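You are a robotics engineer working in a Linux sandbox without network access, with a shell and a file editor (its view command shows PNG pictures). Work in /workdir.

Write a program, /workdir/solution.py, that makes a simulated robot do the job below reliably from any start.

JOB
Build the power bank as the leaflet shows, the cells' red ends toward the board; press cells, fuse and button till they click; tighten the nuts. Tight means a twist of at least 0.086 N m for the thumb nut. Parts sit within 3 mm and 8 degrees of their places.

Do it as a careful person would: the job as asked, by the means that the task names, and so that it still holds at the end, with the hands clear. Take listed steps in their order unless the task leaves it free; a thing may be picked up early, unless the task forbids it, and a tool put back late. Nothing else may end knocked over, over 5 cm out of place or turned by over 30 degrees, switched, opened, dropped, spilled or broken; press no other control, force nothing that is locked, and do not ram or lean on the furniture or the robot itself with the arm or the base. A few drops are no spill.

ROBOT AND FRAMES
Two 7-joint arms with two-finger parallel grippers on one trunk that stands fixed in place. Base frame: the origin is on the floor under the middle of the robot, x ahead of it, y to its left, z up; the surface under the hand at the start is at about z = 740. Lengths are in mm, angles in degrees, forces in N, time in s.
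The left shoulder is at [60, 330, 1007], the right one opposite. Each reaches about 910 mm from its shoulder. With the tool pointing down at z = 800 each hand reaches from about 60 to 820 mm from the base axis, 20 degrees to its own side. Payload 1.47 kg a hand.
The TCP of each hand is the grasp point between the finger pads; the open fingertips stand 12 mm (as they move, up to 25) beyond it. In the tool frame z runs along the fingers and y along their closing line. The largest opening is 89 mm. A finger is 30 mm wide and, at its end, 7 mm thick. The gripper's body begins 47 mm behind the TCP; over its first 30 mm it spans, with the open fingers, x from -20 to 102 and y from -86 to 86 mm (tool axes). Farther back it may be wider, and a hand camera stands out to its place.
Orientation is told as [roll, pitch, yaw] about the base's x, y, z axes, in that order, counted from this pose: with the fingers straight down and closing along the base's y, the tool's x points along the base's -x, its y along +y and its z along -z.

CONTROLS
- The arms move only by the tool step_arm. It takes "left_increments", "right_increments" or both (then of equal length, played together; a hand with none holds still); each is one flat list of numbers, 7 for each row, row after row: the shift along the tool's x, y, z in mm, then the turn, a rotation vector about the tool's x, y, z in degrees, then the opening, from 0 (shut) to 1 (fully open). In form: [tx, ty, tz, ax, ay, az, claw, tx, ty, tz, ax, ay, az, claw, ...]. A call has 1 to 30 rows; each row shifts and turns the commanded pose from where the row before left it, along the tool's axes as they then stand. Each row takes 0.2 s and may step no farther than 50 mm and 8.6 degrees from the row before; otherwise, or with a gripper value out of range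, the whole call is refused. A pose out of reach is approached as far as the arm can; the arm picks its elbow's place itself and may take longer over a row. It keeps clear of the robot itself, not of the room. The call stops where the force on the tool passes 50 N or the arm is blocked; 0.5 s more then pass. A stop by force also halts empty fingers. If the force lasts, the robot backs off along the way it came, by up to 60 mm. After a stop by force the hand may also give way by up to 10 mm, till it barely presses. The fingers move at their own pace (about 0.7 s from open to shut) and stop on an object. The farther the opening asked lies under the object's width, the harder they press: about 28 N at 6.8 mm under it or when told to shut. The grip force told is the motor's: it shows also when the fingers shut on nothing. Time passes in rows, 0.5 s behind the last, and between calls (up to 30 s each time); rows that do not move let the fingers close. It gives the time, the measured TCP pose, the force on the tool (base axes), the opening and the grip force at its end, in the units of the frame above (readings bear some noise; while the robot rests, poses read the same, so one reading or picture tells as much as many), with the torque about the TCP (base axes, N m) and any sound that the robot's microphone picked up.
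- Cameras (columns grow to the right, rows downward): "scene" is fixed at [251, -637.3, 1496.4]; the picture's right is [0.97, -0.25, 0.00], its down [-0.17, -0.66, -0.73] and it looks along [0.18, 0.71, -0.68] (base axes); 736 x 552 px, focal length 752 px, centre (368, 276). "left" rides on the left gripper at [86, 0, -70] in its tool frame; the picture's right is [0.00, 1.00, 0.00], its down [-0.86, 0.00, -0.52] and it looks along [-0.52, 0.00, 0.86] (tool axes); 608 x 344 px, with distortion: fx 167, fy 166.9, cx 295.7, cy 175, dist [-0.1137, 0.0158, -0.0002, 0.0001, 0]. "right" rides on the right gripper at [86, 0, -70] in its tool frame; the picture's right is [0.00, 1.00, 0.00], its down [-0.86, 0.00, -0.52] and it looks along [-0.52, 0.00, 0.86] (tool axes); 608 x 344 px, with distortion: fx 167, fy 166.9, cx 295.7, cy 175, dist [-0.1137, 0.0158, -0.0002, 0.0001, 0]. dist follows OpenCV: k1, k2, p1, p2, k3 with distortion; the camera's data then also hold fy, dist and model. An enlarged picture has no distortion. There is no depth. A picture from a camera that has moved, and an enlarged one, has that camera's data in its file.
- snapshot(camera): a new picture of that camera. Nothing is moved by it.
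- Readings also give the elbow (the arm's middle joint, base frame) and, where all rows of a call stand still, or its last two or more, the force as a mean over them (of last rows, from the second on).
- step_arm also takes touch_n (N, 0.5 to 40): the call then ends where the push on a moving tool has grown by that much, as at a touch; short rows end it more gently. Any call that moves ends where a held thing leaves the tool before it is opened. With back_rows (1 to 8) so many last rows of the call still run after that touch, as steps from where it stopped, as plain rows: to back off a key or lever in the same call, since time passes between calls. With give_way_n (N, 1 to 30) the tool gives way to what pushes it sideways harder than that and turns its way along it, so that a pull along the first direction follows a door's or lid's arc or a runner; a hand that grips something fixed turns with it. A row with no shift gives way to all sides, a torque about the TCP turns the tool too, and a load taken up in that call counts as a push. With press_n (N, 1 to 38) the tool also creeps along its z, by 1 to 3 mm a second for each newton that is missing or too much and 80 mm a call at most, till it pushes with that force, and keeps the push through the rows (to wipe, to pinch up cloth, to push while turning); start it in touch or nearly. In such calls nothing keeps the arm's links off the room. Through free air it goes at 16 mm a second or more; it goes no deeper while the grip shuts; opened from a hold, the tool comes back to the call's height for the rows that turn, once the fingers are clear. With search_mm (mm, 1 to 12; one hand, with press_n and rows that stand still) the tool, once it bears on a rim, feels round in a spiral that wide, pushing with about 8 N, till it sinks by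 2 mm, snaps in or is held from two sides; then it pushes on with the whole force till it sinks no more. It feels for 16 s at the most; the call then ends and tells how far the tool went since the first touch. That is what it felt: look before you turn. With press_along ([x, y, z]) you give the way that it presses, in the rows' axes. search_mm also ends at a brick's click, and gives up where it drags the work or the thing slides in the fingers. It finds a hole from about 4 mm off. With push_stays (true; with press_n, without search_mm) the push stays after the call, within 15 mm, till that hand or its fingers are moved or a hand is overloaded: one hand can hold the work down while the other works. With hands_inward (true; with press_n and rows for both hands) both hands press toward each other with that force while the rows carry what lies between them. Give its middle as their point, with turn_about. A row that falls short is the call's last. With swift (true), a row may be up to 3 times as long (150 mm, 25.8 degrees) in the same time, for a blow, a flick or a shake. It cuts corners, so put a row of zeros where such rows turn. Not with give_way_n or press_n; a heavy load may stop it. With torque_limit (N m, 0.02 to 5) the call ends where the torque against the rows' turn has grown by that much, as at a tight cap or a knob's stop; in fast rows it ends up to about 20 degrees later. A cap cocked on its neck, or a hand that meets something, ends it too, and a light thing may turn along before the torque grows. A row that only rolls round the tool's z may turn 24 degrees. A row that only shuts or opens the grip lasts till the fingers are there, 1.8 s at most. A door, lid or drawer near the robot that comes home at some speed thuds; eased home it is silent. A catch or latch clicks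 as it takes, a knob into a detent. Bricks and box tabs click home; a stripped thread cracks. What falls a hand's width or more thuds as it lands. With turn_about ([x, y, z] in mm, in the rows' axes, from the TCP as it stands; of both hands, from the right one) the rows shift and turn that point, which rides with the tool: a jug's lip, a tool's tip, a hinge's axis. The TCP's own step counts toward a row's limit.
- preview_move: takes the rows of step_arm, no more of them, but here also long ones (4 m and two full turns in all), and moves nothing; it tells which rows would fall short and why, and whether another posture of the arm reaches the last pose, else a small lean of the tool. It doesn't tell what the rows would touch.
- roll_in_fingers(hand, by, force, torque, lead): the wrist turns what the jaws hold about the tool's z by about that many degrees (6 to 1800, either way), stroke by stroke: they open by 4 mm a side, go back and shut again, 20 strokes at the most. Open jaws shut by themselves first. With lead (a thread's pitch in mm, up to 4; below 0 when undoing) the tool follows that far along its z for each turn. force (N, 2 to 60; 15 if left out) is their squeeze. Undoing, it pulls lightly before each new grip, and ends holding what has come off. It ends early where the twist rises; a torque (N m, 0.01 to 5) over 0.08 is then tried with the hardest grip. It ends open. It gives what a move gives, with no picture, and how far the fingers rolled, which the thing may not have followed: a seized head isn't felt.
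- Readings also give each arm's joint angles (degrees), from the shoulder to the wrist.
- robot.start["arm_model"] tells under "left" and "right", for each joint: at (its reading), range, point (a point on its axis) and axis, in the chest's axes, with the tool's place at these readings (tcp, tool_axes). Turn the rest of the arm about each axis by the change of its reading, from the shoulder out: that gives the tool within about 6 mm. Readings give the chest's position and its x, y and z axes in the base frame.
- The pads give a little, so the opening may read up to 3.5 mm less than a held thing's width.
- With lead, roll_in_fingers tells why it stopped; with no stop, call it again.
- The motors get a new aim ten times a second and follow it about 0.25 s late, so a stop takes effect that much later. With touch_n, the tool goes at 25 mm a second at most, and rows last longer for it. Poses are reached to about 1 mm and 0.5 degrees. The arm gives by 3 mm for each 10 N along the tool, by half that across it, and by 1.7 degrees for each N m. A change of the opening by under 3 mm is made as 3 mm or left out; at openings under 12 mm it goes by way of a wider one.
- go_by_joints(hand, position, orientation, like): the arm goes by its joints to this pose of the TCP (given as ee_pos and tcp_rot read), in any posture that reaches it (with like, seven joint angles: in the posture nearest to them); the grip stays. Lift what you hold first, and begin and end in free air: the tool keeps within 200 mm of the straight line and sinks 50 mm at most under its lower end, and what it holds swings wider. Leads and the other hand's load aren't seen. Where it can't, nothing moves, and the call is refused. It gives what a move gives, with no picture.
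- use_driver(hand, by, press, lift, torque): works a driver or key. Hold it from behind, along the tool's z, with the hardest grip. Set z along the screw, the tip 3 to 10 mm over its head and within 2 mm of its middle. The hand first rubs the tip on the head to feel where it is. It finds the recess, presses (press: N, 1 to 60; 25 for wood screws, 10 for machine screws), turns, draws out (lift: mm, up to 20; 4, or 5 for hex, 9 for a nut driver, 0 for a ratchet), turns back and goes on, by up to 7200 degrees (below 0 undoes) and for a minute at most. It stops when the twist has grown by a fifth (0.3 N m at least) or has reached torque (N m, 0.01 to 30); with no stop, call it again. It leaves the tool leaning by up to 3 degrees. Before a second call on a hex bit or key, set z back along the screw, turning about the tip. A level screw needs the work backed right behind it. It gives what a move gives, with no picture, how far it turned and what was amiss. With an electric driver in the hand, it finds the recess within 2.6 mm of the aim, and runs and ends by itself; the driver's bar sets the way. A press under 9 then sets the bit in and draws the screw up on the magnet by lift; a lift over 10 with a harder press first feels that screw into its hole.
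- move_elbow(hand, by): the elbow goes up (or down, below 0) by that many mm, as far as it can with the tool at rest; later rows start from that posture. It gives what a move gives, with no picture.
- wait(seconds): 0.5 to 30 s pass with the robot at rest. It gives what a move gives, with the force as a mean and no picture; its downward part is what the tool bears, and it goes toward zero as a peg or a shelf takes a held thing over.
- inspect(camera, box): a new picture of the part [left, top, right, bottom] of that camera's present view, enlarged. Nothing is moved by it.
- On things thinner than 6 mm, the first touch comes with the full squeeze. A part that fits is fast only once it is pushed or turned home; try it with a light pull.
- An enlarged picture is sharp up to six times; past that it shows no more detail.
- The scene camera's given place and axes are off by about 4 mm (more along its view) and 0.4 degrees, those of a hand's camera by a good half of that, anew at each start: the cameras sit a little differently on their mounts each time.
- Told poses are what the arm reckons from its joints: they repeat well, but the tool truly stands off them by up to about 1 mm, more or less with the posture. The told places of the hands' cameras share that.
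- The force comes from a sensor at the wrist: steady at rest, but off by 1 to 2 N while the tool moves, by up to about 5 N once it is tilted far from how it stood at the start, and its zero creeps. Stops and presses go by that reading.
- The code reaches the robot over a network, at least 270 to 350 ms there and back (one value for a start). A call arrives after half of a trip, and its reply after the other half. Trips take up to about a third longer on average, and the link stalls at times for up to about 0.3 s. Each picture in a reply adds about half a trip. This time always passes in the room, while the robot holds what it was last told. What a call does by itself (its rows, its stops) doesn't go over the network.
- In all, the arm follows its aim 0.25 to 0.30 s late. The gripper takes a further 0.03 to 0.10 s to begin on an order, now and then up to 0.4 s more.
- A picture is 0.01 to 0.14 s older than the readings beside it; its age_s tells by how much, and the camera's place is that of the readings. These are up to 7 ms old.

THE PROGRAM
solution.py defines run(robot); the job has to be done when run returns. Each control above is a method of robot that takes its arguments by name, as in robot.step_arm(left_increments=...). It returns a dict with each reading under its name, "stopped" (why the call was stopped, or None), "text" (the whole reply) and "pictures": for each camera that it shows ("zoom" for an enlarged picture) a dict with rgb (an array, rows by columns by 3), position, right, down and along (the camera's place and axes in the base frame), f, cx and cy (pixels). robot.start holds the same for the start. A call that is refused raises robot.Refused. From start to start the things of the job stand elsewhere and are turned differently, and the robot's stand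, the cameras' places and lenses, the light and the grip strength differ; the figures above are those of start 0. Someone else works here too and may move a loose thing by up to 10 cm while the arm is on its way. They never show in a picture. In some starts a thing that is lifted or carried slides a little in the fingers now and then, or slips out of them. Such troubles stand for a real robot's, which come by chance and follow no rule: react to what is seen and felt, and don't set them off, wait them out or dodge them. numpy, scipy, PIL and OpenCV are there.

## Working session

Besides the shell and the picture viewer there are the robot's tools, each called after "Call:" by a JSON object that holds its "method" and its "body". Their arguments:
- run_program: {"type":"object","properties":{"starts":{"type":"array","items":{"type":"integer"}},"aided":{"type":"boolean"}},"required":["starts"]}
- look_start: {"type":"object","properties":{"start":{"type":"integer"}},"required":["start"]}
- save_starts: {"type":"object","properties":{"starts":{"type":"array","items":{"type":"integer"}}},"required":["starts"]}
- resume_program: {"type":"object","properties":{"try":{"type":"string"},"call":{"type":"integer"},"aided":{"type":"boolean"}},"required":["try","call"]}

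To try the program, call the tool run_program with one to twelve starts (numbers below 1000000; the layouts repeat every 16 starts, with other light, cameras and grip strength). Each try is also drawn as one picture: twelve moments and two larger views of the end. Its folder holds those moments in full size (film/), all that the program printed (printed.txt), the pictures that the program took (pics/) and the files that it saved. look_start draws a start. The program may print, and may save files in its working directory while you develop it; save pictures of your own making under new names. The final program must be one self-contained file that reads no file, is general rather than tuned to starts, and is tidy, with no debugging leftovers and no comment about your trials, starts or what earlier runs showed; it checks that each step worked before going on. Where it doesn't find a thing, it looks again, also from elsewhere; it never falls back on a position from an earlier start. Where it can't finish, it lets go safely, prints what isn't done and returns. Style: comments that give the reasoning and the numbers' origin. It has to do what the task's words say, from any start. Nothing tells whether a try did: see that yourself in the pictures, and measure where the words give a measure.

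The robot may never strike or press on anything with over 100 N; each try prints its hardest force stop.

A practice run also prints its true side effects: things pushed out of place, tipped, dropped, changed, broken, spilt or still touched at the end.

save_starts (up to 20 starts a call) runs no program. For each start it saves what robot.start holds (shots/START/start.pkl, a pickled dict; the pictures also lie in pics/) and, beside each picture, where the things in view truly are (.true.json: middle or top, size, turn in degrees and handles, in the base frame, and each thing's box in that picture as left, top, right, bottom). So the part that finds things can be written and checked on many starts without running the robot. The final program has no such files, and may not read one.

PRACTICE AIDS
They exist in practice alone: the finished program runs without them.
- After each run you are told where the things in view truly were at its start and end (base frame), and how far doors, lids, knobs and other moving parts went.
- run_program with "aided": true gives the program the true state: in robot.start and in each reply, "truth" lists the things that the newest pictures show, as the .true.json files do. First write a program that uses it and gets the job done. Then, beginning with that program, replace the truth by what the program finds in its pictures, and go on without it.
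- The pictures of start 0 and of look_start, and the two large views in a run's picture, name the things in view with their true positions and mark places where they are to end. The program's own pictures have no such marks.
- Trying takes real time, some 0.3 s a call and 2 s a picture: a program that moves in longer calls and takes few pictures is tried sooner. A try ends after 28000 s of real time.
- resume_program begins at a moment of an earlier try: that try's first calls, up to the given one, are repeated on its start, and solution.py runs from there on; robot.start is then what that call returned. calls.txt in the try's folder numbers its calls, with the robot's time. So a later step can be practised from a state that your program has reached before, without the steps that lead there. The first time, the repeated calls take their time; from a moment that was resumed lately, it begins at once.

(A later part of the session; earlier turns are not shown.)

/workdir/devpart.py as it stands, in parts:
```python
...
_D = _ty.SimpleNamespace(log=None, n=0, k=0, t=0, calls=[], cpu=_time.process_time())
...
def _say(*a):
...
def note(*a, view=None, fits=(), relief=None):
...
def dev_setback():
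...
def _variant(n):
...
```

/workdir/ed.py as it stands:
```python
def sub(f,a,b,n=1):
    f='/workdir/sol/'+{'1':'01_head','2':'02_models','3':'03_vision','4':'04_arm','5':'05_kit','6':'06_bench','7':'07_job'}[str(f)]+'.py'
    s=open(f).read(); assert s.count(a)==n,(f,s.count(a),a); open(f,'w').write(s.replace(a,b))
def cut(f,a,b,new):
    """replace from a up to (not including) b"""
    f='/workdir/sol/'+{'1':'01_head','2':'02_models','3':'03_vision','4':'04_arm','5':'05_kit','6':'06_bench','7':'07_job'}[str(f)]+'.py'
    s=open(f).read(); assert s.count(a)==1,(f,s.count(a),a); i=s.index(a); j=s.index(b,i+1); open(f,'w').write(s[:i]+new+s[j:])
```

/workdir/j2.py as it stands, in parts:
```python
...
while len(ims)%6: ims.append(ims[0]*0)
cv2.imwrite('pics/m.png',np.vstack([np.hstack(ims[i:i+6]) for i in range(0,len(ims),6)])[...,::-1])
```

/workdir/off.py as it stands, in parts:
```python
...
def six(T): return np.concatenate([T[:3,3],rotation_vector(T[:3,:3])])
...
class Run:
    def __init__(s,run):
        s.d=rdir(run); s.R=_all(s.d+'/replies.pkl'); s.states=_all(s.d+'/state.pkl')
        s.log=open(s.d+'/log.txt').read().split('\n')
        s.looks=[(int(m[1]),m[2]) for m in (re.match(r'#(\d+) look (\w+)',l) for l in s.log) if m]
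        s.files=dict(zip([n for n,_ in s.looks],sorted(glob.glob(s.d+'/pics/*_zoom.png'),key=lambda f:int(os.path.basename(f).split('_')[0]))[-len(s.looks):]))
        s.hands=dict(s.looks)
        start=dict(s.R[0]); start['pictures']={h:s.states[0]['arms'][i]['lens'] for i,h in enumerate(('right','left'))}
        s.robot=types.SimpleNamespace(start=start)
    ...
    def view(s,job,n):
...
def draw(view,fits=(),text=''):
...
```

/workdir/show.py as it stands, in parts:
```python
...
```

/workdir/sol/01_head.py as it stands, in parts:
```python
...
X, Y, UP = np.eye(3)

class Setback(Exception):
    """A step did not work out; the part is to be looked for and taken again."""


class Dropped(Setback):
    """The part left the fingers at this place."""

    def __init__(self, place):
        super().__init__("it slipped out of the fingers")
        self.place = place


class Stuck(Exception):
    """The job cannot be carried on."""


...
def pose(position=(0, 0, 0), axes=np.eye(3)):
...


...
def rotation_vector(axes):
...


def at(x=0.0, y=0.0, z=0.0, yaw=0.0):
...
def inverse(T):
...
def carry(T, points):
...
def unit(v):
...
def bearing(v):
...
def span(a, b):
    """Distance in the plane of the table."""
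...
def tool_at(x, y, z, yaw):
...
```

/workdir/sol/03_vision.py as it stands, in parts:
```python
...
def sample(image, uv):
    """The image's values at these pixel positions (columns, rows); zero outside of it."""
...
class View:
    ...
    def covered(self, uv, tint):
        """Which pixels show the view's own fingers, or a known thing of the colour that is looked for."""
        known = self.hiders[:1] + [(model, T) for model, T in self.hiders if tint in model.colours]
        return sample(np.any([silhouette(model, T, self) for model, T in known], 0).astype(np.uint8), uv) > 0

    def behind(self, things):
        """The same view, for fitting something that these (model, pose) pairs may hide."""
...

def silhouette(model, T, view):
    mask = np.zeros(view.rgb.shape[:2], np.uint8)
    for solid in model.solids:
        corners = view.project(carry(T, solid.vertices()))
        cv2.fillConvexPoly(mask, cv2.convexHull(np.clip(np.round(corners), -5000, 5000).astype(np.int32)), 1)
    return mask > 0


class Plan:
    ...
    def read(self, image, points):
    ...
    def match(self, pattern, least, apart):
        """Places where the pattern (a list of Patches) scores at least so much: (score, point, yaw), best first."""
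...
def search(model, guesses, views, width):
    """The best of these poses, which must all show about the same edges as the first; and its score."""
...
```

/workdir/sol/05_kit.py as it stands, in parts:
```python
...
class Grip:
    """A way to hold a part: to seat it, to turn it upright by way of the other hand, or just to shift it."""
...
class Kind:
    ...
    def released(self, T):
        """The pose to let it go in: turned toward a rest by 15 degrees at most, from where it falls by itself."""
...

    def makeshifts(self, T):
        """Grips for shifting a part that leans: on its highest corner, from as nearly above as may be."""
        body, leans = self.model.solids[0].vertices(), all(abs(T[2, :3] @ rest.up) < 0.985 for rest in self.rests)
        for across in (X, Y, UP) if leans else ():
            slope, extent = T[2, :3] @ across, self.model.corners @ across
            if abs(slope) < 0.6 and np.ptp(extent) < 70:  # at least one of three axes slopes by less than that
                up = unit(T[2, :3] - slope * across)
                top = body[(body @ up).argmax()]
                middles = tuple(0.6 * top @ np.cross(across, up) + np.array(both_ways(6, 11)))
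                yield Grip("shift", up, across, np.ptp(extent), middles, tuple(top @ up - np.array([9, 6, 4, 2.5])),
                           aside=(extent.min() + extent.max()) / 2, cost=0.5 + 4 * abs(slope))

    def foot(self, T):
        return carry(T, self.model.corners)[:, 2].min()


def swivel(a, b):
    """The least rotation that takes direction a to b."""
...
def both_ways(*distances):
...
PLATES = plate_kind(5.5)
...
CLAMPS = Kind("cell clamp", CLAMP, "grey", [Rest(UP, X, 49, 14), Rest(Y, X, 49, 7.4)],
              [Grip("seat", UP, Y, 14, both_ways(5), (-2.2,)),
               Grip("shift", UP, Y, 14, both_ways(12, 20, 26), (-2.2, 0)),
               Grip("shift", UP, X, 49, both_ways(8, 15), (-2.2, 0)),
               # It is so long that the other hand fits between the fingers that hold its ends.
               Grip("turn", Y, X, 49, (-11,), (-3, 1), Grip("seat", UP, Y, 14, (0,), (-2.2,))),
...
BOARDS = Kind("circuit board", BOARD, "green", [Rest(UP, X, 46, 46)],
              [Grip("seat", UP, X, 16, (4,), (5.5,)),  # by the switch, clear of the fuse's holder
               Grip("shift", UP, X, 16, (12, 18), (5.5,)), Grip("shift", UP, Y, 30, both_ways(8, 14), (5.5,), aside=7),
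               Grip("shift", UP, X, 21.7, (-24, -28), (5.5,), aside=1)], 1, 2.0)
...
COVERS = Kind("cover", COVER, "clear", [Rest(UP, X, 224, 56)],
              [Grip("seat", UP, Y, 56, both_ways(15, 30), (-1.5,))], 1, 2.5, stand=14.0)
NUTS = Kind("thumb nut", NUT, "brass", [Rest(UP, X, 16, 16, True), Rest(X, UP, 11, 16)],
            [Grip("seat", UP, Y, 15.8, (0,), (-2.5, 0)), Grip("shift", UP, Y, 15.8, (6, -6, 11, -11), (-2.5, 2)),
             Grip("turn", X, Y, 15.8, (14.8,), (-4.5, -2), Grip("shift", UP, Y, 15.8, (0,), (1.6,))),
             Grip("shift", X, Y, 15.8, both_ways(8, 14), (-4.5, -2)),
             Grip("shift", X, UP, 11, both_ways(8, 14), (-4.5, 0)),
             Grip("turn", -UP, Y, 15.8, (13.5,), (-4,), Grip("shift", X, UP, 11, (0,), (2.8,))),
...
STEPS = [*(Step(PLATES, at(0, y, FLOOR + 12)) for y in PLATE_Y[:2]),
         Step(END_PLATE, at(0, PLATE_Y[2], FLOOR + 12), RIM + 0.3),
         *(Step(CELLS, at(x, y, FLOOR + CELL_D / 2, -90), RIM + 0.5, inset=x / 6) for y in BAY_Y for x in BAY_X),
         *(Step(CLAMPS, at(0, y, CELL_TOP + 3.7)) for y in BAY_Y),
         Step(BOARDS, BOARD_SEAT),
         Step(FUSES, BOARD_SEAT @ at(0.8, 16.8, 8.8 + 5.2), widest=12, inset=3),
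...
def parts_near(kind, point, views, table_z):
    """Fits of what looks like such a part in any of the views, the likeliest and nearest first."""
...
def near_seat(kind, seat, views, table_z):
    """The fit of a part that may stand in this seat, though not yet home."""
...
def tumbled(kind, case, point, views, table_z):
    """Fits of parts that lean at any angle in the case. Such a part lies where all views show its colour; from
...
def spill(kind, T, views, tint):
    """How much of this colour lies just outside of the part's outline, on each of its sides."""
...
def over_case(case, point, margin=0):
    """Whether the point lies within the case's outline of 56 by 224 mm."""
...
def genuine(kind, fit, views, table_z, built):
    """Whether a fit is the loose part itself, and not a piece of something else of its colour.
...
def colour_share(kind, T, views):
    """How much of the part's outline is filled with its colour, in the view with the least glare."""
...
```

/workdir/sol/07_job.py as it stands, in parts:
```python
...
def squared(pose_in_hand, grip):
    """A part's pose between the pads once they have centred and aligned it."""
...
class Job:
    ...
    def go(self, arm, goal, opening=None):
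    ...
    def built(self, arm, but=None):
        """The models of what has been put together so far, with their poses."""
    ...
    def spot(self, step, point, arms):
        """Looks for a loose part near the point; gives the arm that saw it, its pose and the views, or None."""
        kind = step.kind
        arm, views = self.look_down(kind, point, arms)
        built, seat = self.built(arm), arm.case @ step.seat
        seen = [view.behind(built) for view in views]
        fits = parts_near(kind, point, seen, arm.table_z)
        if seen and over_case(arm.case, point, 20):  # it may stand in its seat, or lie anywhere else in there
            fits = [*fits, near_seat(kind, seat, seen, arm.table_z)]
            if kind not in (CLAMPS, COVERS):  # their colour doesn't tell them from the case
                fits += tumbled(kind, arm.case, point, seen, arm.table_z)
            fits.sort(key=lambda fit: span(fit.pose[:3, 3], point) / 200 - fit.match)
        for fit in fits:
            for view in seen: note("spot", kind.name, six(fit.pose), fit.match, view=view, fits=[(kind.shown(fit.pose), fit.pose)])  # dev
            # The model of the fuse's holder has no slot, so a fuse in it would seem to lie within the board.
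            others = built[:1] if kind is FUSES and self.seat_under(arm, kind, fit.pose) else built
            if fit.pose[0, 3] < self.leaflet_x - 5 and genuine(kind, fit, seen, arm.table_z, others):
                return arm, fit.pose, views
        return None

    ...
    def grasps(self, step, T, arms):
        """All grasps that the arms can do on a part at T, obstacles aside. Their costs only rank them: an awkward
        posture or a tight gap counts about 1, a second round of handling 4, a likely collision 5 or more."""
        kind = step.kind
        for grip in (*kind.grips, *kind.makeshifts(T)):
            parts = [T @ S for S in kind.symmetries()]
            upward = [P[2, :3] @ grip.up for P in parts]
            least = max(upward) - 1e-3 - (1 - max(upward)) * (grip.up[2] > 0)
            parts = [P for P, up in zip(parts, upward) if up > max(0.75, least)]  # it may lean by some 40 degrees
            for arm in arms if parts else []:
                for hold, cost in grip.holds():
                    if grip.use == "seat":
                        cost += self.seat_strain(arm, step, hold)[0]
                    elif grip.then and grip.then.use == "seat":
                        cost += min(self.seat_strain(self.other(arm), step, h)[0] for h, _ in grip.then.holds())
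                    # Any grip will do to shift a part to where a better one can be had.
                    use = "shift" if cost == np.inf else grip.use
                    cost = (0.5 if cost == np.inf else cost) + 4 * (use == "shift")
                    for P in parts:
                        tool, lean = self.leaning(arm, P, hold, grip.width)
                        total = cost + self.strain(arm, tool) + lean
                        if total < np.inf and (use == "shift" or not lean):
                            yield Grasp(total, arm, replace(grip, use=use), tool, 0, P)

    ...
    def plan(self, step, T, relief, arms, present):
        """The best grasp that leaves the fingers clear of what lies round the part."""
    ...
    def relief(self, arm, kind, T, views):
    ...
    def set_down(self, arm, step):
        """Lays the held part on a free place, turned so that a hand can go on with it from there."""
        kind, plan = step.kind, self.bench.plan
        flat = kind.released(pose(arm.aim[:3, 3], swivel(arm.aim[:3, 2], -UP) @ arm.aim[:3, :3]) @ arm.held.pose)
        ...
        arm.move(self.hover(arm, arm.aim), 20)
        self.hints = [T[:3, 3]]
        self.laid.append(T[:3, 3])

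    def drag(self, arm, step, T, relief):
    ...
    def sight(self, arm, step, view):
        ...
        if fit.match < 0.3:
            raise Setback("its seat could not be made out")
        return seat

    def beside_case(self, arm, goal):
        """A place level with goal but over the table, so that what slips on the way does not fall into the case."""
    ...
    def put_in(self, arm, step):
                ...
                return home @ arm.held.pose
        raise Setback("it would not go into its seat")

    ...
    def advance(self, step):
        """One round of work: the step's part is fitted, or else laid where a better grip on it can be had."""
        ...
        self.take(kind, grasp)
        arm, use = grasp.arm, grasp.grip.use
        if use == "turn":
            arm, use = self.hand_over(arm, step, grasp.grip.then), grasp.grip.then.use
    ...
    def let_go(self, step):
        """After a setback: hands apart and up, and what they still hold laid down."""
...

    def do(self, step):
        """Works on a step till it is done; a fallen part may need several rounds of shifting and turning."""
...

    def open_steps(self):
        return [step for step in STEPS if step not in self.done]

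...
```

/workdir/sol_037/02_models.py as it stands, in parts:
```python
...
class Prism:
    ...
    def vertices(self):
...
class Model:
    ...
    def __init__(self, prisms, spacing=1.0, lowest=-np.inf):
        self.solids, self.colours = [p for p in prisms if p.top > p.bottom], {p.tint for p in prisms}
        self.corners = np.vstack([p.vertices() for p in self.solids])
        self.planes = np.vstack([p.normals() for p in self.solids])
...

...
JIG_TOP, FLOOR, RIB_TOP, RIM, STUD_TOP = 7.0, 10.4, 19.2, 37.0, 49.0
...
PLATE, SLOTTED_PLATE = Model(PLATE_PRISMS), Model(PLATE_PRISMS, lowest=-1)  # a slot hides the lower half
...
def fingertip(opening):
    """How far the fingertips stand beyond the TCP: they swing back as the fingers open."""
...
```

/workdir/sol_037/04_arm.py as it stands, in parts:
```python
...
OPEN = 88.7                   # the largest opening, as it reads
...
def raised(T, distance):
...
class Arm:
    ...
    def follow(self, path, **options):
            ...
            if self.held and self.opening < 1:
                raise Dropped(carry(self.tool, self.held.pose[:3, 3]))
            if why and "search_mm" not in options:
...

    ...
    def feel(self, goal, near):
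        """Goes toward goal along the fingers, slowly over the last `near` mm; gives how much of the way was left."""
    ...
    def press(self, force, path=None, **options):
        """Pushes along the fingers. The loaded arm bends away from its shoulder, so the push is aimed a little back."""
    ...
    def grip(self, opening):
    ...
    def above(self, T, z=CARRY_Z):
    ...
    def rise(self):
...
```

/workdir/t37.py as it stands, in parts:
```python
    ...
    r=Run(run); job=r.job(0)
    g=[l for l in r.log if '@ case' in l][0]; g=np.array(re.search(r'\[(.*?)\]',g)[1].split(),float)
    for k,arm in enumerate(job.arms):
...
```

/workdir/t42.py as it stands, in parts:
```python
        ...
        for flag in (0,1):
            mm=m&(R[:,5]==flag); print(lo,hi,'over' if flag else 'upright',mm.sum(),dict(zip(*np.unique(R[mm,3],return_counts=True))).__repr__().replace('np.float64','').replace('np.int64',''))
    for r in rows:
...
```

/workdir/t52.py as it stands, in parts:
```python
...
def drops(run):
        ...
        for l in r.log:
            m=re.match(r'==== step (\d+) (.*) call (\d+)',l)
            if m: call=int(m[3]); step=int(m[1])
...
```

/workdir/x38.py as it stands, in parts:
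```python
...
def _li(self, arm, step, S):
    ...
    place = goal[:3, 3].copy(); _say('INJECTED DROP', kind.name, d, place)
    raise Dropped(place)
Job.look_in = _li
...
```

```bash
cd /workdir && cat > e42.py <<'E'
from ed import *
cut(7,'''        if seen and over_case(arm.case, point, 20):''','''        for fit in fits:
''','''        if seen and over_case(arm.case, point, 20):
            fits = list(fits)
            if span(point, seat[:3, 3]) < 25:
                fits.append(near_seat(kind, seat, seen, arm.table_z))
            if kind not in (CLAMPS, COVERS):  # these don't stand out from the case by their colour
                fits += tumbled(kind, arm.case, point, seen, arm.table_z)
            fits.sort(key=lambda fit: span(fit.pose[:3, 3], point) / 100 - fit.match)
''')
cut(1,'class Setback(Exception):','class Stuck(','''class Setback(Exception):
    """A step did not work out; its part is to be looked for, first at the place if one is given, and taken again."""

    def __init__(self, why, place=None):
        super().__init__(why)
        self.place = place


class Askew(Setback):
    """What a part is to go into does not sit as it should."""


''')
sub(4,'raise Dropped(carry(self.tool, self.held.pose[:3, 3]))','raise Setback("it slipped out of the fingers", carry(self.tool, self.held.pose[:3, 3]))')
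sub(7,'raise Setback("its seat could not be made out")','raise Askew("its seat could not be made out")')
sub(7,'raise Setback("it would not go into its seat")','raise Setback("it would not go into its seat", carry(arm.case, step.seat[:3, 3]))')
cut(7,'    def do(self, step):','    def open_steps(','''    def bed_case(self):
        """A part that is drawn out along a wall can leave the case jammed aslant in its jig: presses on both rims."""
        arm = min(self.arms, key=lambda a: a.parked)
        rims = carry(arm.case, (0, 0, RIM + fingertip(46)))
        tool = min((tool_at(*rims, bearing(arm.case[:3, 0]) + yaw) for yaw in (-90, 90)), key=arm.strain)
        self.go(arm, arm.above(tool), 46)
        arm.feel(raised(tool, -3), 10)
        arm.press(12)
        arm.rise()

    def do(self, step):
        """Works on a step till it is done; a fallen part may need several rounds of shifting and turning."""
        self.hints, self.failed, self.drags, last = [], [], 0, None
        for _ in range(14):
            try:
                if last:
                    self.let_go(step)
                    self.hints += [] if last.place is None else [last.place]
                    if isinstance(last, Askew):
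                        self.bed_case()
                    last = None
                self.advance(step)
                if step in self.done:
                    return
            except Setback as setback:
                print(f"{step.kind.name}: {setback}")
                note("SETBACK", setback); dev_setback()  # dev
                last = setback
        raise Stuck(f"the {step.kind.name} could not be fitted")

''')
# mask only the pieces that have the colour
sub(3,'''        known = self.hiders[:1] + [(model, T) for model, T in self.hiders if tint in model.colours]
        return sample(np.any([silhouette(model, T, self) for model, T in known], 0).astype(np.uint8), uv) > 0
''','''        masks = [silhouette(model, T, self, tint if i else None) for i, (model, T) in enumerate(self.hiders)]
        return sample(np.any(masks, 0).astype(np.uint8), uv) > 0
''')
sub(3,'''def silhouette(model, T, view):
    mask = np.zeros(view.rgb.shape[:2], np.uint8)
    for solid in model.solids:
''','''def silhouette(model, T, view, tint=None):
    """The pixels that the model covers, or just its pieces of one colour."""
    mask = np.zeros(view.rgb.shape[:2], np.uint8)
    for solid in (solid for solid in model.solids if tint in (None, solid.tint)):
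''')
sub(2,'''        self.solids, self.colours = [p for p in prisms if p.top > p.bottom], {p.tint for p in prisms}
''','''        self.solids = [p for p in prisms if p.top > p.bottom]
''')
E
python3 e42.py; sed -i 's/raise Dropped(place)/raise Setback("it slipped out of the fingers", place)/' x36.py x38.py; grep -n "colours\b" sol/*.py | grep -v "#\|\"\"\""; grep -n "def locate" -A 28 sol/07_job.py
```

```text
sol/03_vision.py:16:def log_colours(rgb):
sol/03_vision.py:24:    colours = np.vstack([np.dstack(log_colours(view.rgb)).reshape(-1, 3) for view in views])
sol/03_vision.py:25:    greenish = colours[(colours[:, 0] < -0.03) & (colours[:, 1] < -0.03)]
sol/03_vision.py:26:    if len(greenish) < 0.02 * len(colours):
sol/03_vision.py:29:    return np.median(colours[np.hypot(*(colours - middle)[:, :2].T) < 0.06], 0)
sol/03_vision.py:94:            u, v, light = (a - b for a, b in zip(log_colours(self.rgb), self.eye.table_colour))
159:    def locate(self, step):
160-        """Follows the hints and then the map's leads; when they run out, maps the bench anew."""
161-        case, last = self.arms[0].case, None
162-        for fresh in range(4):
163-            if fresh:
164-                self.survey()
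165-            leads = self.bench.leads_for(step.kind, self.leaflet_x)
166-            leads.sort(key=lambda p: over_case(case, p, 6))
167-            if last is not None and leads:  # most likely it is the one nearest to where it was missed
168-                leads.insert(0, leads.pop(int(np.argmin([span(p, last) for p in leads[:4]]))))
169-            if last is not None and over_case(case, last, 20):  # the map shows little of what has fallen in there
170-                self.hints = [last]
171-            if fresh == 1 and step.kind.model is PLATE:  # nor of a thin plate in the shade of its rack
172-                self.hints = self.slots[-1:] + self.hints
173-            for _ in range(len(self.hints) + min(len(leads), 5)):
174-                point = self.hints.pop() if self.hints else leads.pop(0)
175-                found = self.spot(step, point, self.arms)
176-                if found and span(found[1][:3, 3], point) > 35:  # the views show too little of what is round it
177-                    found = self.spot(step, found[1][:3, 3], self.arms) or found
178-                if found:
179-                    leads[:] = [p for p in leads if span(p, found[1][:3, 3]) > 15]
180-                    return found
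181-                last = point if last is None else last
182-                if not fresh:
183-                    break
184-        raise Stuck(f"no {step.kind.name} was found")
185-
186-    def seat_strain(self, arm, step, hold):
187-        """The least strain with which a part that is held so goes into its seat, and its turn there."""
```

```bash
cd /workdir && cat > e43.py <<'E'
from ed import *
sub(7,'''            for _ in range(len(self.hints) + min(len(leads), 5)):
''','''            if fresh == 2:
                self.hints += [carry(case, (0, y, 0)) for y in both_ways(70)]
            for _ in range(len(self.hints) + min(len(leads), 5 if fresh else not self.hints)):
''')
sub(7,'''                last = point if last is None else last
                if not fresh:
                    break
''','''                last = point if last is None else last
''')
sub(7,'''                    self.hints += [] if last.place is None else [last.place]
''','')
sub(7,'''                last = setback
''','''                self.hints, last = self.hints if setback.place is None else [setback.place], setback
''')
sub(7,'''        self.hints = [T[:3, 3]]
        self.laid.append(T[:3, 3])
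''','''        self.hints.insert(0, T[:3, 3])
        self.laid.append(T[:3, 3])
''')
sub(7,'''        arm, use = grasp.arm, grasp.grip.use
''','''        arm, use, self.hints = grasp.arm, grasp.grip.use, []
''')
E
python3 e43.py; for s in 48 51; do echo "=== $s"; grep -nE "====|INJECTED|SETBACK|GAVE|@ plan|@ spot|@ measure|@ set down|@ drag" runs/038_start$s/log.txt | cut -c1-150 | awk 'BEGIN{p=""}{k=$0; sub(/^[0-9]+:/,"",k); sub(/\[d[0-9]+\]/,"",k); if(k!=p)print; p=k}' | grep -B1 -A2 "@ plan" | tail -42; done
```

```text
=== 48
206:  @ plan right seat 0.16 12.5 [308.65 -30.34 781.88] -80.36 
209:  @ measure [308.7  -30.28 751.74  -0.02  -0.02  99.6 ] [308.72 -30.21 751.74  -0.02  -0.02  99.55] 0.74 0.96 [d053]
210:  @ plan right seat 0.16 12.5 [308.7  -30.21 781.91] -80.45 
279:  @ SETBACK it would not go into its seat 
281:  @ set down [ 570.   -100.    751.5    -0.      0.     20.14] 
290:  @ spot contact plate [570.1  -99.9  751.64   0.01  -0.    19.96] 0.9 [d070]
292:  @ plan right seat 0.09 12.5 [570.09 -99.91 781.81] -160.04 
295:  @ measure [570.18 -99.99 751.82   0.03  -0.02  19.93] [570.25 -99.99 751.82   0.04  -0.02  19.93] 0.79 0.99 [d072]
296:  @ plan right seat 0.09 12.5 [ 570.25 -100.01  781.98] -160.07 
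339:==== step 1 contact plate call 216 t500.8 cpu 127
344:  @ spot contact plate [278.24  95.95 754.57   0.01  -0.01   0.09] 0.73 [d083]
346:  @ plan right seat 0.18 12.5 [278.24  95.94 784.74] -179.91 
349:  @ measure [278.09  96.24 754.41   0.1    0.03  -0.06] [278.08  96.25 754.41   0.1    0.03  -0.03] 0.88 0.85 [d085]
350:  @ plan right seat 0.18 12.5 [278.09  96.2  784.58] 179.97 
358:INJECTED DROP contact plate 25.77 [408.27  79.69 842.1 ]
359:  @ SETBACK it slipped out of the fingers 
--
407:  @ spot contact plate [ 475.52   95.08  751.37   59.66 -115.04 -115.49] 0.52 [d106]
409:  @ plan right shift 7.08 29.6 [488.97 108.04 785.3 ] -145.13 [d108]
412:  @ measure [ 475.68   95.    751.15   59.27 -115.39 -115.19] [ 475.71   94.98  751.15   59.25 -115.4  -115.19] 0.65 0.85 [d109]
413:  @ plan right shift 7.72 27.2 [481.68 102.81 781.19] -145.24 [d110]
420:  @ set down [600.     0.   741.05  67.81  71.53  71.53] 
422:  @ SETBACK it slipped out of the fingers 
--
435:  @ spot contact plate [591.43 -84.45 741.47  81.64  44.9   44.92] 0.47 [d115]
437:  @ plan right turn 0.48 58.0 [582.14 -78.56 763.66] -32.37 
440:  @ measure [591.16 -84.27 741.25  81.19  44.82  45.13] [591.08 -84.24 741.28  81.15  44.81  45.15] 0.61 0.85 [d117]
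441:  @ plan right turn 0.48 58.0 [581.62 -78.27 763.38] -32.21 
474:==== step 2 contact plate call 300 t798.2 cpu 179
479:  @ spot contact plate [ 379.13 -312.08  754.93   -0.01   -0.    157.94] 0.24 [d124]
--
563:  @ spot contact plate [ 374.62 -150.    754.89   -0.     -0.01  121.83] 0.22 [d154]
565:  @ plan right turn 0.96 58.0 [ 388.4  -133.33  763.57] -51.49 
571:  @ spot contact plate [ 395.31 -128.44  740.73   46.87   96.2    96.17] 0.36 [d156]
573:  @ spot contact plate [ 396.89 -158.48  754.47   -0.01    0.01  128.86] 0.17 [d158]
--
577:  @ spot contact plate [ 379.1  -141.54  740.78   46.91   96.18   96.19] 0.24 [d162]
579:  @ plan right turn 0.36 58.0 [ 388.4  -133.33  763.57] -51.49 
582:  @ measure [ 394.41 -141.28  740.77   86.33   30.13   30.12] [ 394.52 -141.39  740.77   86.3    30.23   30.22] 0.42 0.47 [d164]
583:  @ plan right turn 0.36 58.0 [ 387.66 -132.81  762.97] -51.38 
588:  @ SETBACK the fingers did not close on it as they should 
595:  @ spot contact plate [ 401.03 -123.75  740.95   47.83   95.32   95.34] 0.36 [d165]
=== 51
--
116:  @ spot contact plate [277.9   36.47 754.86  -0.    -0.01   0.41] 0.85 [d026]
118:  @ plan left seat 0.24 12.5 [277.89  36.47 785.03] -179.59 
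121:  @ measure [277.99  36.19 755.2   -0.02   0.08   0.39] [278.16  36.17 755.2   -0.03   0.07   0.39] 0.95 0.83 [d028]
122:  @ plan left seat 0.24 12.5 [278.2   36.19 785.36] -179.61 
141:==== step 1 contact plate call 95 t248.0 cpu 78
146:  @ spot contact plate [278.34 -43.59 754.92   0.01   0.01   0.4 ] 0.87 [d033]
148:  @ plan left seat 0.16 12.5 [278.35 -43.59 785.09] -179.6 
153:  @ measure [278.42 -44.18 755.82   0.     0.04   0.37] [278.45 -44.19 755.81  -0.     0.04   0.38] 0.94 0.76 [d035]
154:  @ plan left seat 0.16 12.5 [278.47 -44.19 785.98] -179.62 
162:INJECTED DROP contact plate 25.69 [408.42 -19.68 842.47]
163:  @ SETBACK it slipped out of the fingers 
168:  @ spot contact plate [410.34 -20.67 773.95 -51.22   1.29 169.88] 0.6 [d036]
170:  @ plan left seat 0.18 12.5 [393.68 -19.86 799.09] 177.35 
173:  @ measure [409.7  -21.26 775.22  -0.01  -0.11 177.05] [409.95 -21.29 775.23  -0.01  -0.11 177.06] 0.82 0.81 [d038]
174:  @ plan left seat 0.1 12.5 [409.95 -21.32 805.4 ] 177.06 
177:  @ measure [410.14 -21.24 773.53 -46.27   2.45 171.51] [410.14 -21.1  773.52 -46.18   2.39 171.18] 0.52 0.69 [d039]
178:  @ plan left seat 0.17 12.5 [395.   -19.95 799.58] 177.47 
181:  @ measure [409.81 -21.24 774.95 -51.07   0.99 169.89] [409.62 -21.27 774.95 -51.09   1.1  169.94] 0.81 0.78 [d040]
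182:  @ plan left seat 0.18 12.5 [393.   -20.53 800.11] 177.33 
250:  @ SETBACK it would not go into its seat 
252:  @ set down [ 300.   -120.    751.7    -0.      0.      0.28] 
261:  @ spot contact plate [ 302.25 -120.96  750.18   -0.      0.01    0.77] 0.7 [d057]
263:  @ plan left seat 0.16 12.5 [ 302.26 -120.96  780.34] -179.23 
266:  @ measure [ 301.99 -121.39  754.44   -0.03    0.02    0.71] [ 302.19 -121.38  754.43   -0.04    0.02    0.71] 0.83 0.92 [d059]
267:  @ plan left seat 0.16 12.5 [ 302.2  -121.37  784.59] -179.29 
286:==== step 2 contact plate call 187 t422.8 cpu 127
312:  @ spot contact plate [ 341.15 -264.21  741.22   89.38  -12.66  -12.66] 0.32 [d064]
--
330:  @ spot contact plate [ 319.64 -270.71  741.1    60.95  -80.9   -80.88] 0.24 [d072]
332:  @ plan right turn 0.39 58.0 [ 333.81 -273.89  763.66] -106.18 
336:  @ measure [ 333.25 -284.3   741.24   89.26  -12.9   -12.85] [ 333.26 -284.3   741.24   89.25  -12.89  -12.83] 0.42 0.42 [d074]
337:  @ plan right turn 0.39 58.0 [ 336.35 -273.72  763.42] -106.39 
358:INJECTED DROP contact plate 26.44 [407.21  50.49 845.07]
359:  @ SETBACK it slipped out of the fingers 
--
391:  @ spot contact plate [396.69  41.02 760.61   0.5   -2.49  53.33] 0.67 [d089]
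393:  @ plan right seat 14.37 12.5 [395.57  40.14 793.75] -126.65 [d091]
396:  @ measure [396.57  41.71 754.92   0.    -0.    53.09] [396.6   41.75 754.92   0.    -0.    52.95] 0.46 0.7 [d092]
397:  @ plan right seat 21.57 12.5 [396.6   41.74 788.08] -127.05 [d093]
400:  @ SETBACK the fingers met something on the way down 
406:  @ spot contact plate [395.73  40.3  754.84   0.     0.    53.4 ] 0.72 [d094]
```

```bash
cd /workdir && cat > t55.py <<'E'
from off import *
ims=[]
for name,tag in (('38:48','d148'),('38:48','d156'),('38:48','d165'),('38:51','d066'),('38:51','d072')):
    r=Run(name); looks=[]
    for l in r.log:
        m=re.match(r'==== step (\d+) (.*) call (\d+)',l)
        if m: call=int(m[3])
        m=re.match(r'#(\d+) look',l)
        if m: looks.append(int(m[1]))
        if tag in l: p=np.array(re.search(r'\[(.*?)\]',l)[1].split(),float)[:3]; break
    job=r.job(call); views=[r.view(job,n) for n in looks[-2:]]; arm=views[0].eye.arm; built=job.built(arm); seen=[x.behind(built) for x in views]
    print(name,tag,p)
    good=[]
    for f in parts_near(PLATES,p,seen,arm.table_z):
        ok=genuine(PLATES,f,seen,arm.table_z,built)
        b=[(round(span(x.pose[:3,3],f.pose[:3,3])),round(x.match,2),round(colour_share(BOARDS,x.pose,seen),2)) for x in parts_near(BOARDS,f.pose[:3,3],seen,arm.table_z)]
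        print('   ',six(f.pose).round(),round(f.match,2),round(colour_share(PLATES,f.pose,seen),2),np.round(spill(PLATES,f.pose,seen,'green'),2),ok,b)
        if ok: good.append((PLATE,f.pose))
    ims+=[cv2.resize(draw(v,good,name),None,fx=.75,fy=.75) for v in seen]
while len(ims)%4: ims.append(ims[0]*0)
cv2.imwrite('pics/m.png',np.vstack([np.hstack(ims[i:i+4]) for i in range(0,len(ims),4)])[...,::-1])
E
python3 t55.py 2>&1 | sed 's/np.float64//g'
```

```text
38:48 d148 [ 379.09 -141.38  741.56]
    [ 379. -141.  742.   83.  -41.  -41.] 0.37 0.67 [0.  0.  0.  0.2] False [(10, (0.63), (0.65))]
    [ 395. -128.  741.   47.   96.   96.] 0.38 0.51 [0.   0.   0.   0.23] False [(10, (0.64), (0.65))]
    [ 378. -126.  741.   86.   30.   30.] 0.33 0.6 [0.   0.23 0.   0.  ] False [(12, (0.63), (0.65))]
    [ 387. -163.  755.    0.    0.   39.] 0.13 0.47 [0.  0.4 0. ] False [(28, (0.64), (0.65))]
38:48 d156 [ 395.31 -128.44  740.73]
    [ 395. -129.  741.   83.  -41.  -41.] 0.36 0.62 [0.  0.1 0.  0. ] False [(11, (0.56), (0.62))]
    [ 381. -124.  740.   36. -105. -105.] 0.32 0.56 [0.   0.   0.   0.34] False [(11, (0.56), (0.62))]
    [ 381. -146.  754.    0.   -0.  127.] 0.26 0.66 [0.   0.13 0.  ] False [(13, (0.56), (0.62))]
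    [ 403. -156.  755.   -0.   -0.   40.] 0.15 0.39 [0.   0.32 0.   0.  ] False [(28, (0.56), (0.62))]
38:48 d165 [ 401.03 -123.75  740.95]
    [ 401. -124.  741.   83.  -41.  -41.] 0.37 0.61 [0.   0.12 0.   0.  ] False [(11, (0.49), (0.62))]
    [ 384. -121.  741.   87.   29.   29.] 0.35 0.58 [0.   0.37 0.   0.  ] False [(11, (0.49), (0.62))]
    [ 384. -136.  741.   83.  -42.  -42.] 0.3 0.48 [0.   0.   0.   0.15] False [(10, (0.49), (0.62))]
    [ 410. -154.  755.   -0.    0.   42.] 0.08 0.28 [0.   0.33 0.   0.  ] False [(31, (0.49), (0.62))]
38:51 d066 [ 334.87 -298.2   754.8 ]
    [ 337. -299.  755.   -0.    0.   -1.] 0.19 0.58 [0.   0.56 0.  ] False []
    [ 331. -284.  741.   89.  -13.  -13.] 0.59 0.75 [0. 0.] True []
38:51 d072 [ 319.64 -270.71  741.1 ]
    [ 341. -264.  741.   17.  119.  119.] 0.41 0.46 [0.   0.   0.   0.08] False [(11, (0.6), (0.31))]
    [ 318. -270.  741.   58.  -85.  -85.] 0.21 0.32 [0.   0.   0.   0.15] False [(19, (0.6), (0.31))]
```

View /workdir/pics/m.png

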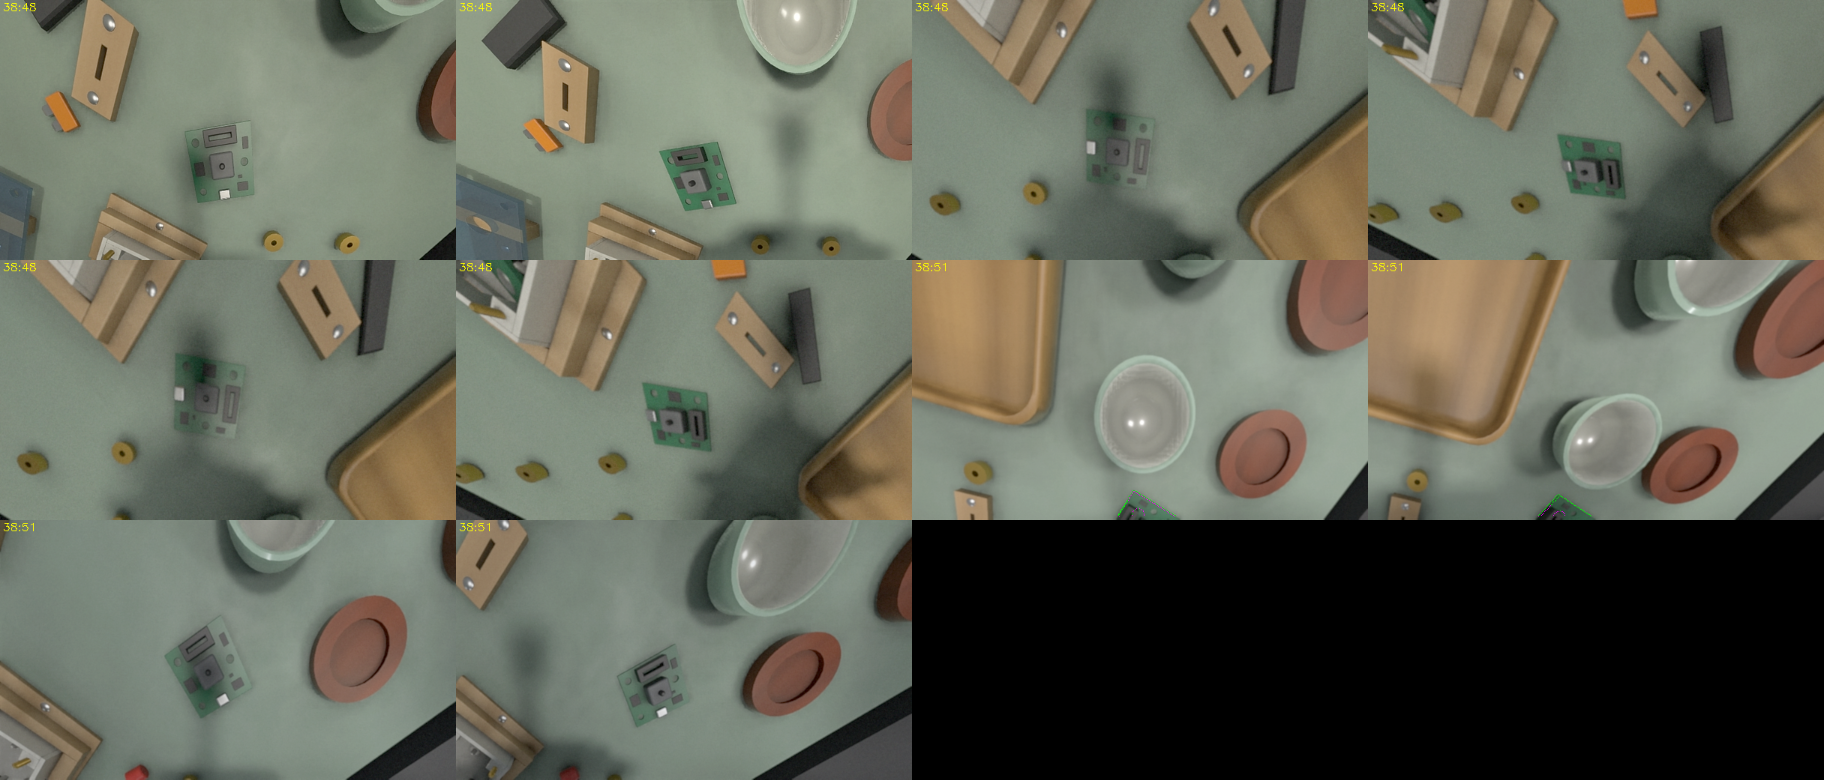

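```bash
cd /workdir && python3 - <<'E'
from ed import *
sub(7,'''                if found and span(found[1][:3, 3], point) > 35:  # the views show too little of what is round it
                    found = self.spot(step, found[1][:3, 3], self.arms) or found
''','''                if found and span(found[1][:3, 3], point) > 35:  # the views may show too little of it and round it
                    found = self.spot(step, found[1][:3, 3], self.arms)
''')
E
cat > t56.py <<'E'
from t52 import *
ims=[]; D=drops(int(sys.argv[1])); part=int(sys.argv[2])
for name,r,call,step,p,ns in D[part::2]:
    job=r.job(call); st=STEPS[step]; kind=st.kind
    views=[r.view(job,n) for n in ns]; arm=views[0].eye.arm; t=time.time()
    job.look_down=lambda *a: (arm,views)
    f=job.spot(st,p,job.arms); t1=time.time()
    if not f: print(name,step,'none'); continue
    T=f[1]; R=job.relief(arm,kind,T,views)
    try: g=job.plan(st,T,R,job.arms,arm)
    except Setback as e: print(name,step,e); continue
    own=g.grip.up is not Y and g.grip.up is not UP
    held=squared(inverse(g.tool)@g.part,g.grip); rel=kind.released(pose(g.tool[:3,3],swivel(g.tool[:3,2],-UP)@g.tool[:3,:3])@held)
    print(name,step,'%.1f %.1f'%(t1-t,time.time()-t1),(T[:3,3]-arm.case[:3,3]).round(),'up',T[2,:3].round(2),g.grip.use,'MK' if own else '',g.grip.width.__round__(1),'cost %.1f'%g.cost,'open %.1f'%g.opening,'tilt %.0f'%np.degrees(np.arccos(-g.tool[2,2])),'tip %.1f'%(carry(g.tool,(0,0,fingertip(g.grip.width)))[2]-740),'top %.1f'%(carry(T,kind.model.corners)[:,2].max()-740),'rel',rel[2,:3].round(2),flush=True)
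E
(python3 t56.py 38 0 > o1.txt 2>&1 & python3 t56.py 38 1 > o2.txt 2>&1; wait); cat o1.txt o2.txt | cut -c1-200
```

```text
38:48 0 12.4 0.3 [-10. -48.  37.] up [ 0.84 -0.1   0.53] shift MK 3.1 cost 4.9 open 12.5 tilt 5 tip 54.9 top 64.0 rel [ 0.68 -0.    0.73]
38:49 0 14.7 1.0 [ -2. -32.  23.] up [ 0.42  0.91 -0.01] shift MK 24.0 cost 4.1 open 33.0 tilt 1 tip 25.3 top 34.4 rel [ 0.17  0.98 -0.  ]
38:50 1 10.7 0.2 [ 5. 22. 34.] up [ 0.63 -0.19 -0.75] shift MK 3.1 cost 5.1 open 12.5 tilt 11 tip 49.2 top 58.4 rel [ 0.42 -0.   -0.91]
38:51 1 17.1 0.3 [ 2. 23. 34.] up [ 0.55 -0.01  0.83] seat  3.1 cost 0.2 open 12.5 tilt 33 tip 38.5 top 57.4 rel [ 0. -0.  1.]
38:53 0 12.2 0.1 [ -0. -34.  21.] up [-0.  1.  0.] shift  24 cost 4.1 open 33.0 tilt 0 tip 20.3 top 22.6 rel [-0.  1.  0.]
38:54 0 9.9 0.9 [  1. -48.  33.] up [0.57 0.   0.82] shift MK 3.1 cost 4.4 open 12.5 tilt 0 tip 48.4 top 57.4 rel [0.34 0.   0.94]
38:56 0 10.3 0.3 [ -2. -42.  34.] up [-0.55 -0.01 -0.83] shift MK 3.1 cost 4.4 open 12.5 tilt 1 tip 47.9 top 56.9 rel [-0.32 -0.   -0.95]
38:59 0 15.7 0.3 [ -2. -35.  23.] up [ 0.47 -0.88  0.1 ] shift MK 24.0 cost 4.5 open 33.0 tilt 6 tip 26.4 top 36.6 rel [ 0.23 -0.97  0.  ]
38:60 0 none
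38:61 1 16.1 0.2 [-9. 27. 35.] up [ 1.  0. -0.] shift MK 3.1 cost 4.3 open 12.5 tilt 0 tip 49.9 top 58.9 rel [ 0.97  0.26 -0.  ]
38:63 1 15.4 0.3 [ 1. 13. 31.] up [ 0.23  0.93 -0.29] shift  24 cost 4.7 open 33.0 tilt 22 tip 32.3 top 41.3 rel [ 0.  1. -0.]
38:48 1 16.4 0.4 [67. 40.  9.] up [-0.2   0.98 -0.05] shift MK 24.0 cost 5.3 open 29.6 tilt 3 tip 10.6 top 15.2 rel [-0.  1.  0.]
38:50 0 15.3 0.3 [ -1. -21.  23.] up [-0.53  0.85  0.02] shift MK 24.0 cost 4.1 open 33.0 tilt 1 tip 28.5 top 37.7 rel [-0.29  0.96  0.  ]
38:51 0 14.3 0.3 [ -2. -23.  23.] up [-0.49  0.87  0.  ] shift MK 24.0 cost 4.0 open 33.0 tilt 0 tip 27.4 top 36.4 rel [-0.25  0.97  0.  ]
38:51 2 none
38:53 1 9.8 0.4 [-0. 24. 35.] up [-1. -0. -0.] shift MK 3.1 cost 4.3 open 12.5 tilt 0 tip 51.0 top 60.0 rel [-0.97 -0.26 -0.  ]
38:54 1 11.1 0.1 [-8. 24. 36.] up [ 0.71 -0.   -0.7 ] shift MK 3.1 cost 4.4 open 12.5 tilt 0 tip 52.8 top 61.8 rel [ 0.51 -0.   -0.86]
38:57 0 13.4 0.6 [ -0. -82.  21.] up [ 0.37 -0.93 -0.04] shift MK 24.0 cost 13.5 open 29.6 tilt 2 tip 29.1 top 32.1 rel [ 0.12 -0.99 -0.  ]
38:59 1 10.2 0.2 [-8. 24. 34.] up [ 1.  0. -0.] shift MK 3.1 cost 4.4 open 12.5 tilt 0 tip 49.5 top 58.5 rel [ 0.97  0.26 -0.  ]
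38:61 0 14.0 0.2 [  2. -40.  41.] up [-0.97 -0.04 -0.22] shift MK 3.1 cost 4.8 open 12.5 tilt 2 tip 58.8 top 67.9 rel [-0.94 -0.26 -0.22]
38:63 0 9.3 0.4 [-10. -45.  36.] up [1. 0. 0.] shift MK 3.1 cost 4.3 open 12.5 tilt 0 tip 50.8 top 59.8 rel [0.97 0.26 0.  ]
```

```bash
cd /workdir && python3 - <<'E'
from ed import *
sub(7,'''if up > max(0.75, least)]  # it may lean by some 40 degrees''','''if up > max(0.87, least)]  # it may lean by 30 degrees''')
cut(5,'    def makeshifts(self, T):','    def foot(self, T):','''    def makeshifts(self, T):
        """Grips for shifting a part that leans by over 10 degrees: on its highest corner, from above."""
        body, leans = self.model.solids[0].vertices(), all(abs(T[2, :3] @ rest.up) < 0.985 for rest in self.rests)
        for across in (X, Y, UP) if leans else ():
            slope, extent = T[2, :3] @ across, self.model.corners @ across
            if abs(slope) < 0.6 and np.ptp(extent) < 70:  # of three axes, one at least slopes by less than that
                up = unit(T[2, :3] - slope * across)
                top = body[(body @ up).argmax()]
                middles = 0.6 * top @ np.cross(across, up) + np.array(both_ways(6, 11))
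                tips = top @ up - np.minimum([14, 9, 6, 4, 2.5], np.ptp(body @ up) - 0.7)
                yield Grip("shift", up, across, np.ptp(extent), tuple(middles), tuple(tips),
                           aside=(extent.min() + extent.max()) / 2, cost=4 * abs(slope))

''')
E
cat > x39.py <<'E'
_V = _variant(12)
STEPS[:] = [STEPS[i] for i in ((0, 1, 2) if _V < 5 else (0, 1, 3, 4, 7, 9, 10, 11) if _V < 9 else (9, 10, 11))]
_look_in = Job.look_in
def _li(self, arm, step, S):
    seen = _D.__dict__.setdefault('dropped', []); key = id(step); kind = step.kind
    if seen.count(key) >= (1 if 5 <= _V < 9 else 2) or kind in (COVERS, NUTS) or (_V >= 5 and kind.model is PLATE) or (5 <= _V < 9 and kind is BOARDS): return _look_in(self, arm, step, S)
    seen.append(key); rng = np.random.default_rng(); _D.step_t = _D.t
    goal = arm.above(arm.case @ step.seat @ S @ inverse(arm.held.pose))
    beside = self.beside_case(arm, goal); way = unit(beside[:3, 3] - goal[:3, 3]); d = rng.uniform(0, 32)
    self.go(arm, beside); start = arm.aim
    path = [at(*(way * x)) @ goal for x in (d + 25, d + 5, d - 12, d - 24)]
    poses, rows = [arm.aim] + path, []
    for i, s in enumerate(inverse(a) @ b for a, b in zip(poses, poses[1:])):
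        rows += [float(v) for v in (*s[:3, 3], *rotation_vector(s[:3, :3]), 0 if i < 3 else (arm.opening + 10) / OPEN)]
    arm.read(arm.robot.step_arm(**{arm.hand + '_increments': rows})); arm.aim = arm.tool
    arm.grip(min(arm.opening + 8, OPEN))
    place = goal[:3, 3].copy(); _say('INJECTED DROP', kind.name, d, place)
    raise Setback("it slipped out of the fingers", place)
Job.look_in = _li
_do = Job.do
def _d(self, step):
    _D.step_t = _D.t
    try: _do(self, step)
    except Stuck as e:
        print('GAVE UP', step.kind.name, e); _say('GAVE UP', e)
        if 'dev: time' in str(e) or step.kind is BOARDS: raise
        self.let_go(step); STEPS.remove(step)
Job.do = _d
_spot = Job.spot
def _s(self, step, point, arms):
    if _D.t - _D.step_t > STEP_MAX: raise Stuck('dev: step too long')
    return _spot(self, step, point, arms)
Job.spot = _s
STEP_MAX = 380
E
cat build.py | head -30; python3 build.py dev tmax=1500 sb=60 extra=x39.py && python3 -c "import solution" && (python3 t56.py 38 0 | cut -c1-170)
```

```text
"""build.py final | dev [stop=N] [resume=runs/x:step]"""
import sys,glob,re,pickle,os
src=''.join(open(f).read() for f in sorted(glob.glob('/workdir/sol/0*.py')))
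opt=dict(a.split('=',1) for a in sys.argv[2:])
if sys.argv[1]=='final':
    src=''.join(l for l in src.splitlines(True) if not l.rstrip().endswith('# dev'))
else:
    res=[]
    for item in opt.get('resume','').split(',') if 'resume' in opt else []:
        d,k=item.split(':'); f=open(d+'/state.pkl','rb')
        while True:
            st=pickle.load(f)
            if st['done']==int(k): break
        m=[re.search(r'call (\d+) t([\d.]+)',l) for l in open(d+'/log.txt') if l.startswith(f'==== step {k} ')][0]
        res.append((os.path.abspath(d),st['call'],float(m[2]),[a['aim'][:3,3].tolist() for a in st['arms']])); print('resume',d,'call',st['call'])
    src+=f"\nRESUMES={res!r}\nRESUME=None\nSTOP_AT={opt.get('stop')}\nMAX_SB={opt.get('sb',99)}\nT_MAX={opt.get('tmax',2400)}\nONLY=[{opt.get('only','')}]\nRUN_ID={int(__import__('time').time())}\n"+open('/workdir/devpart.py').read()
    if 'extra' in opt: src+='\n'+open(opt['extra']).read()
compile(src,'solution.py','exec'); open('/workdir/solution.py','w').write(src)
38:48 0 15.1 0.2 [-10. -48.  37.] up [ 0.84 -0.1   0.53] shift MK 3.1 cost 4.4 open 12.5 tilt 5 tip 49.9 top 64.0 rel [ 0.68 -0.    0.73]
38:49 0 14.4 0.6 [ -2. -32.  23.] up [ 0.42  0.91 -0.01] shift MK 24.0 cost 3.7 open 33.0 tilt 1 tip 20.3 top 34.4 rel [ 0.17  0.98 -0.  ]
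38:50 1 8.8 0.1 [ 5. 22. 34.] up [ 0.63 -0.19 -0.75] shift MK 3.1 cost 4.6 open 12.5 tilt 11 tip 44.3 top 58.4 rel [ 0.42 -0.   -0.91]
38:51 1 17.7 0.2 [ 2. 23. 34.] up [ 0.55 -0.01  0.83] shift MK 3.1 cost 3.8 open 12.5 tilt 0 tip 43.4 top 57.4 rel [ 0.32 -0.    0.95]
38:53 0 14.9 0.1 [ -0. -34.  21.] up [-0.  1.  0.] shift  24 cost 4.1 open 33.0 tilt 0 tip 20.3 top 22.6 rel [-0.  1.  0.]
38:54 0 9.4 0.2 [  1. -48.  33.] up [0.57 0.   0.82] shift MK 3.1 cost 3.9 open 12.5 tilt 0 tip 43.4 top 57.4 rel [0.34 0.   0.94]
38:56 0 10.0 0.1 [ -2. -42.  34.] up [-0.55 -0.01 -0.83] shift MK 3.1 cost 3.9 open 12.5 tilt 1 tip 42.9 top 56.9 rel [-0.32 -0.   -0.95]
38:59 0 15.1 0.4 [ -2. -35.  23.] up [ 0.47 -0.88  0.1 ] shift MK 24.0 cost 4.3 open 33.0 tilt 6 tip 26.4 top 36.6 rel [ 0.23 -0.97  0.  ]
38:60 0 none
38:61 1 15.8 0.3 [-9. 27. 35.] up [ 1.  0. -0.] shift MK 3.1 cost 3.8 open 12.5 tilt 0 tip 44.9 top 58.9 rel [ 0.97  0.26 -0.  ]
38:63 1 12.9 0.3 [ 1. 13. 31.] up [ 0.23  0.93 -0.29] shift  24 cost 4.7 open 33.0 tilt 22 tip 32.3 top 41.3 rel [ 0.  1. -0.]
```

```bash
cd /workdir && python3 - <<'E'
from ed import *
sub(5,'''            if abs(slope) < 0.6 and np.ptp(extent) < 70:  # of three axes, one at least slopes by less than that
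''','''            if abs(slope) < 0.5 and np.ptp(extent) < OPEN - 10:
''')
E
python3 build.py dev tmax=1500 sb=60 extra=x39.py && python3 -c "import solution" && cp -r sol sol_039
```

```text
(no output)
```

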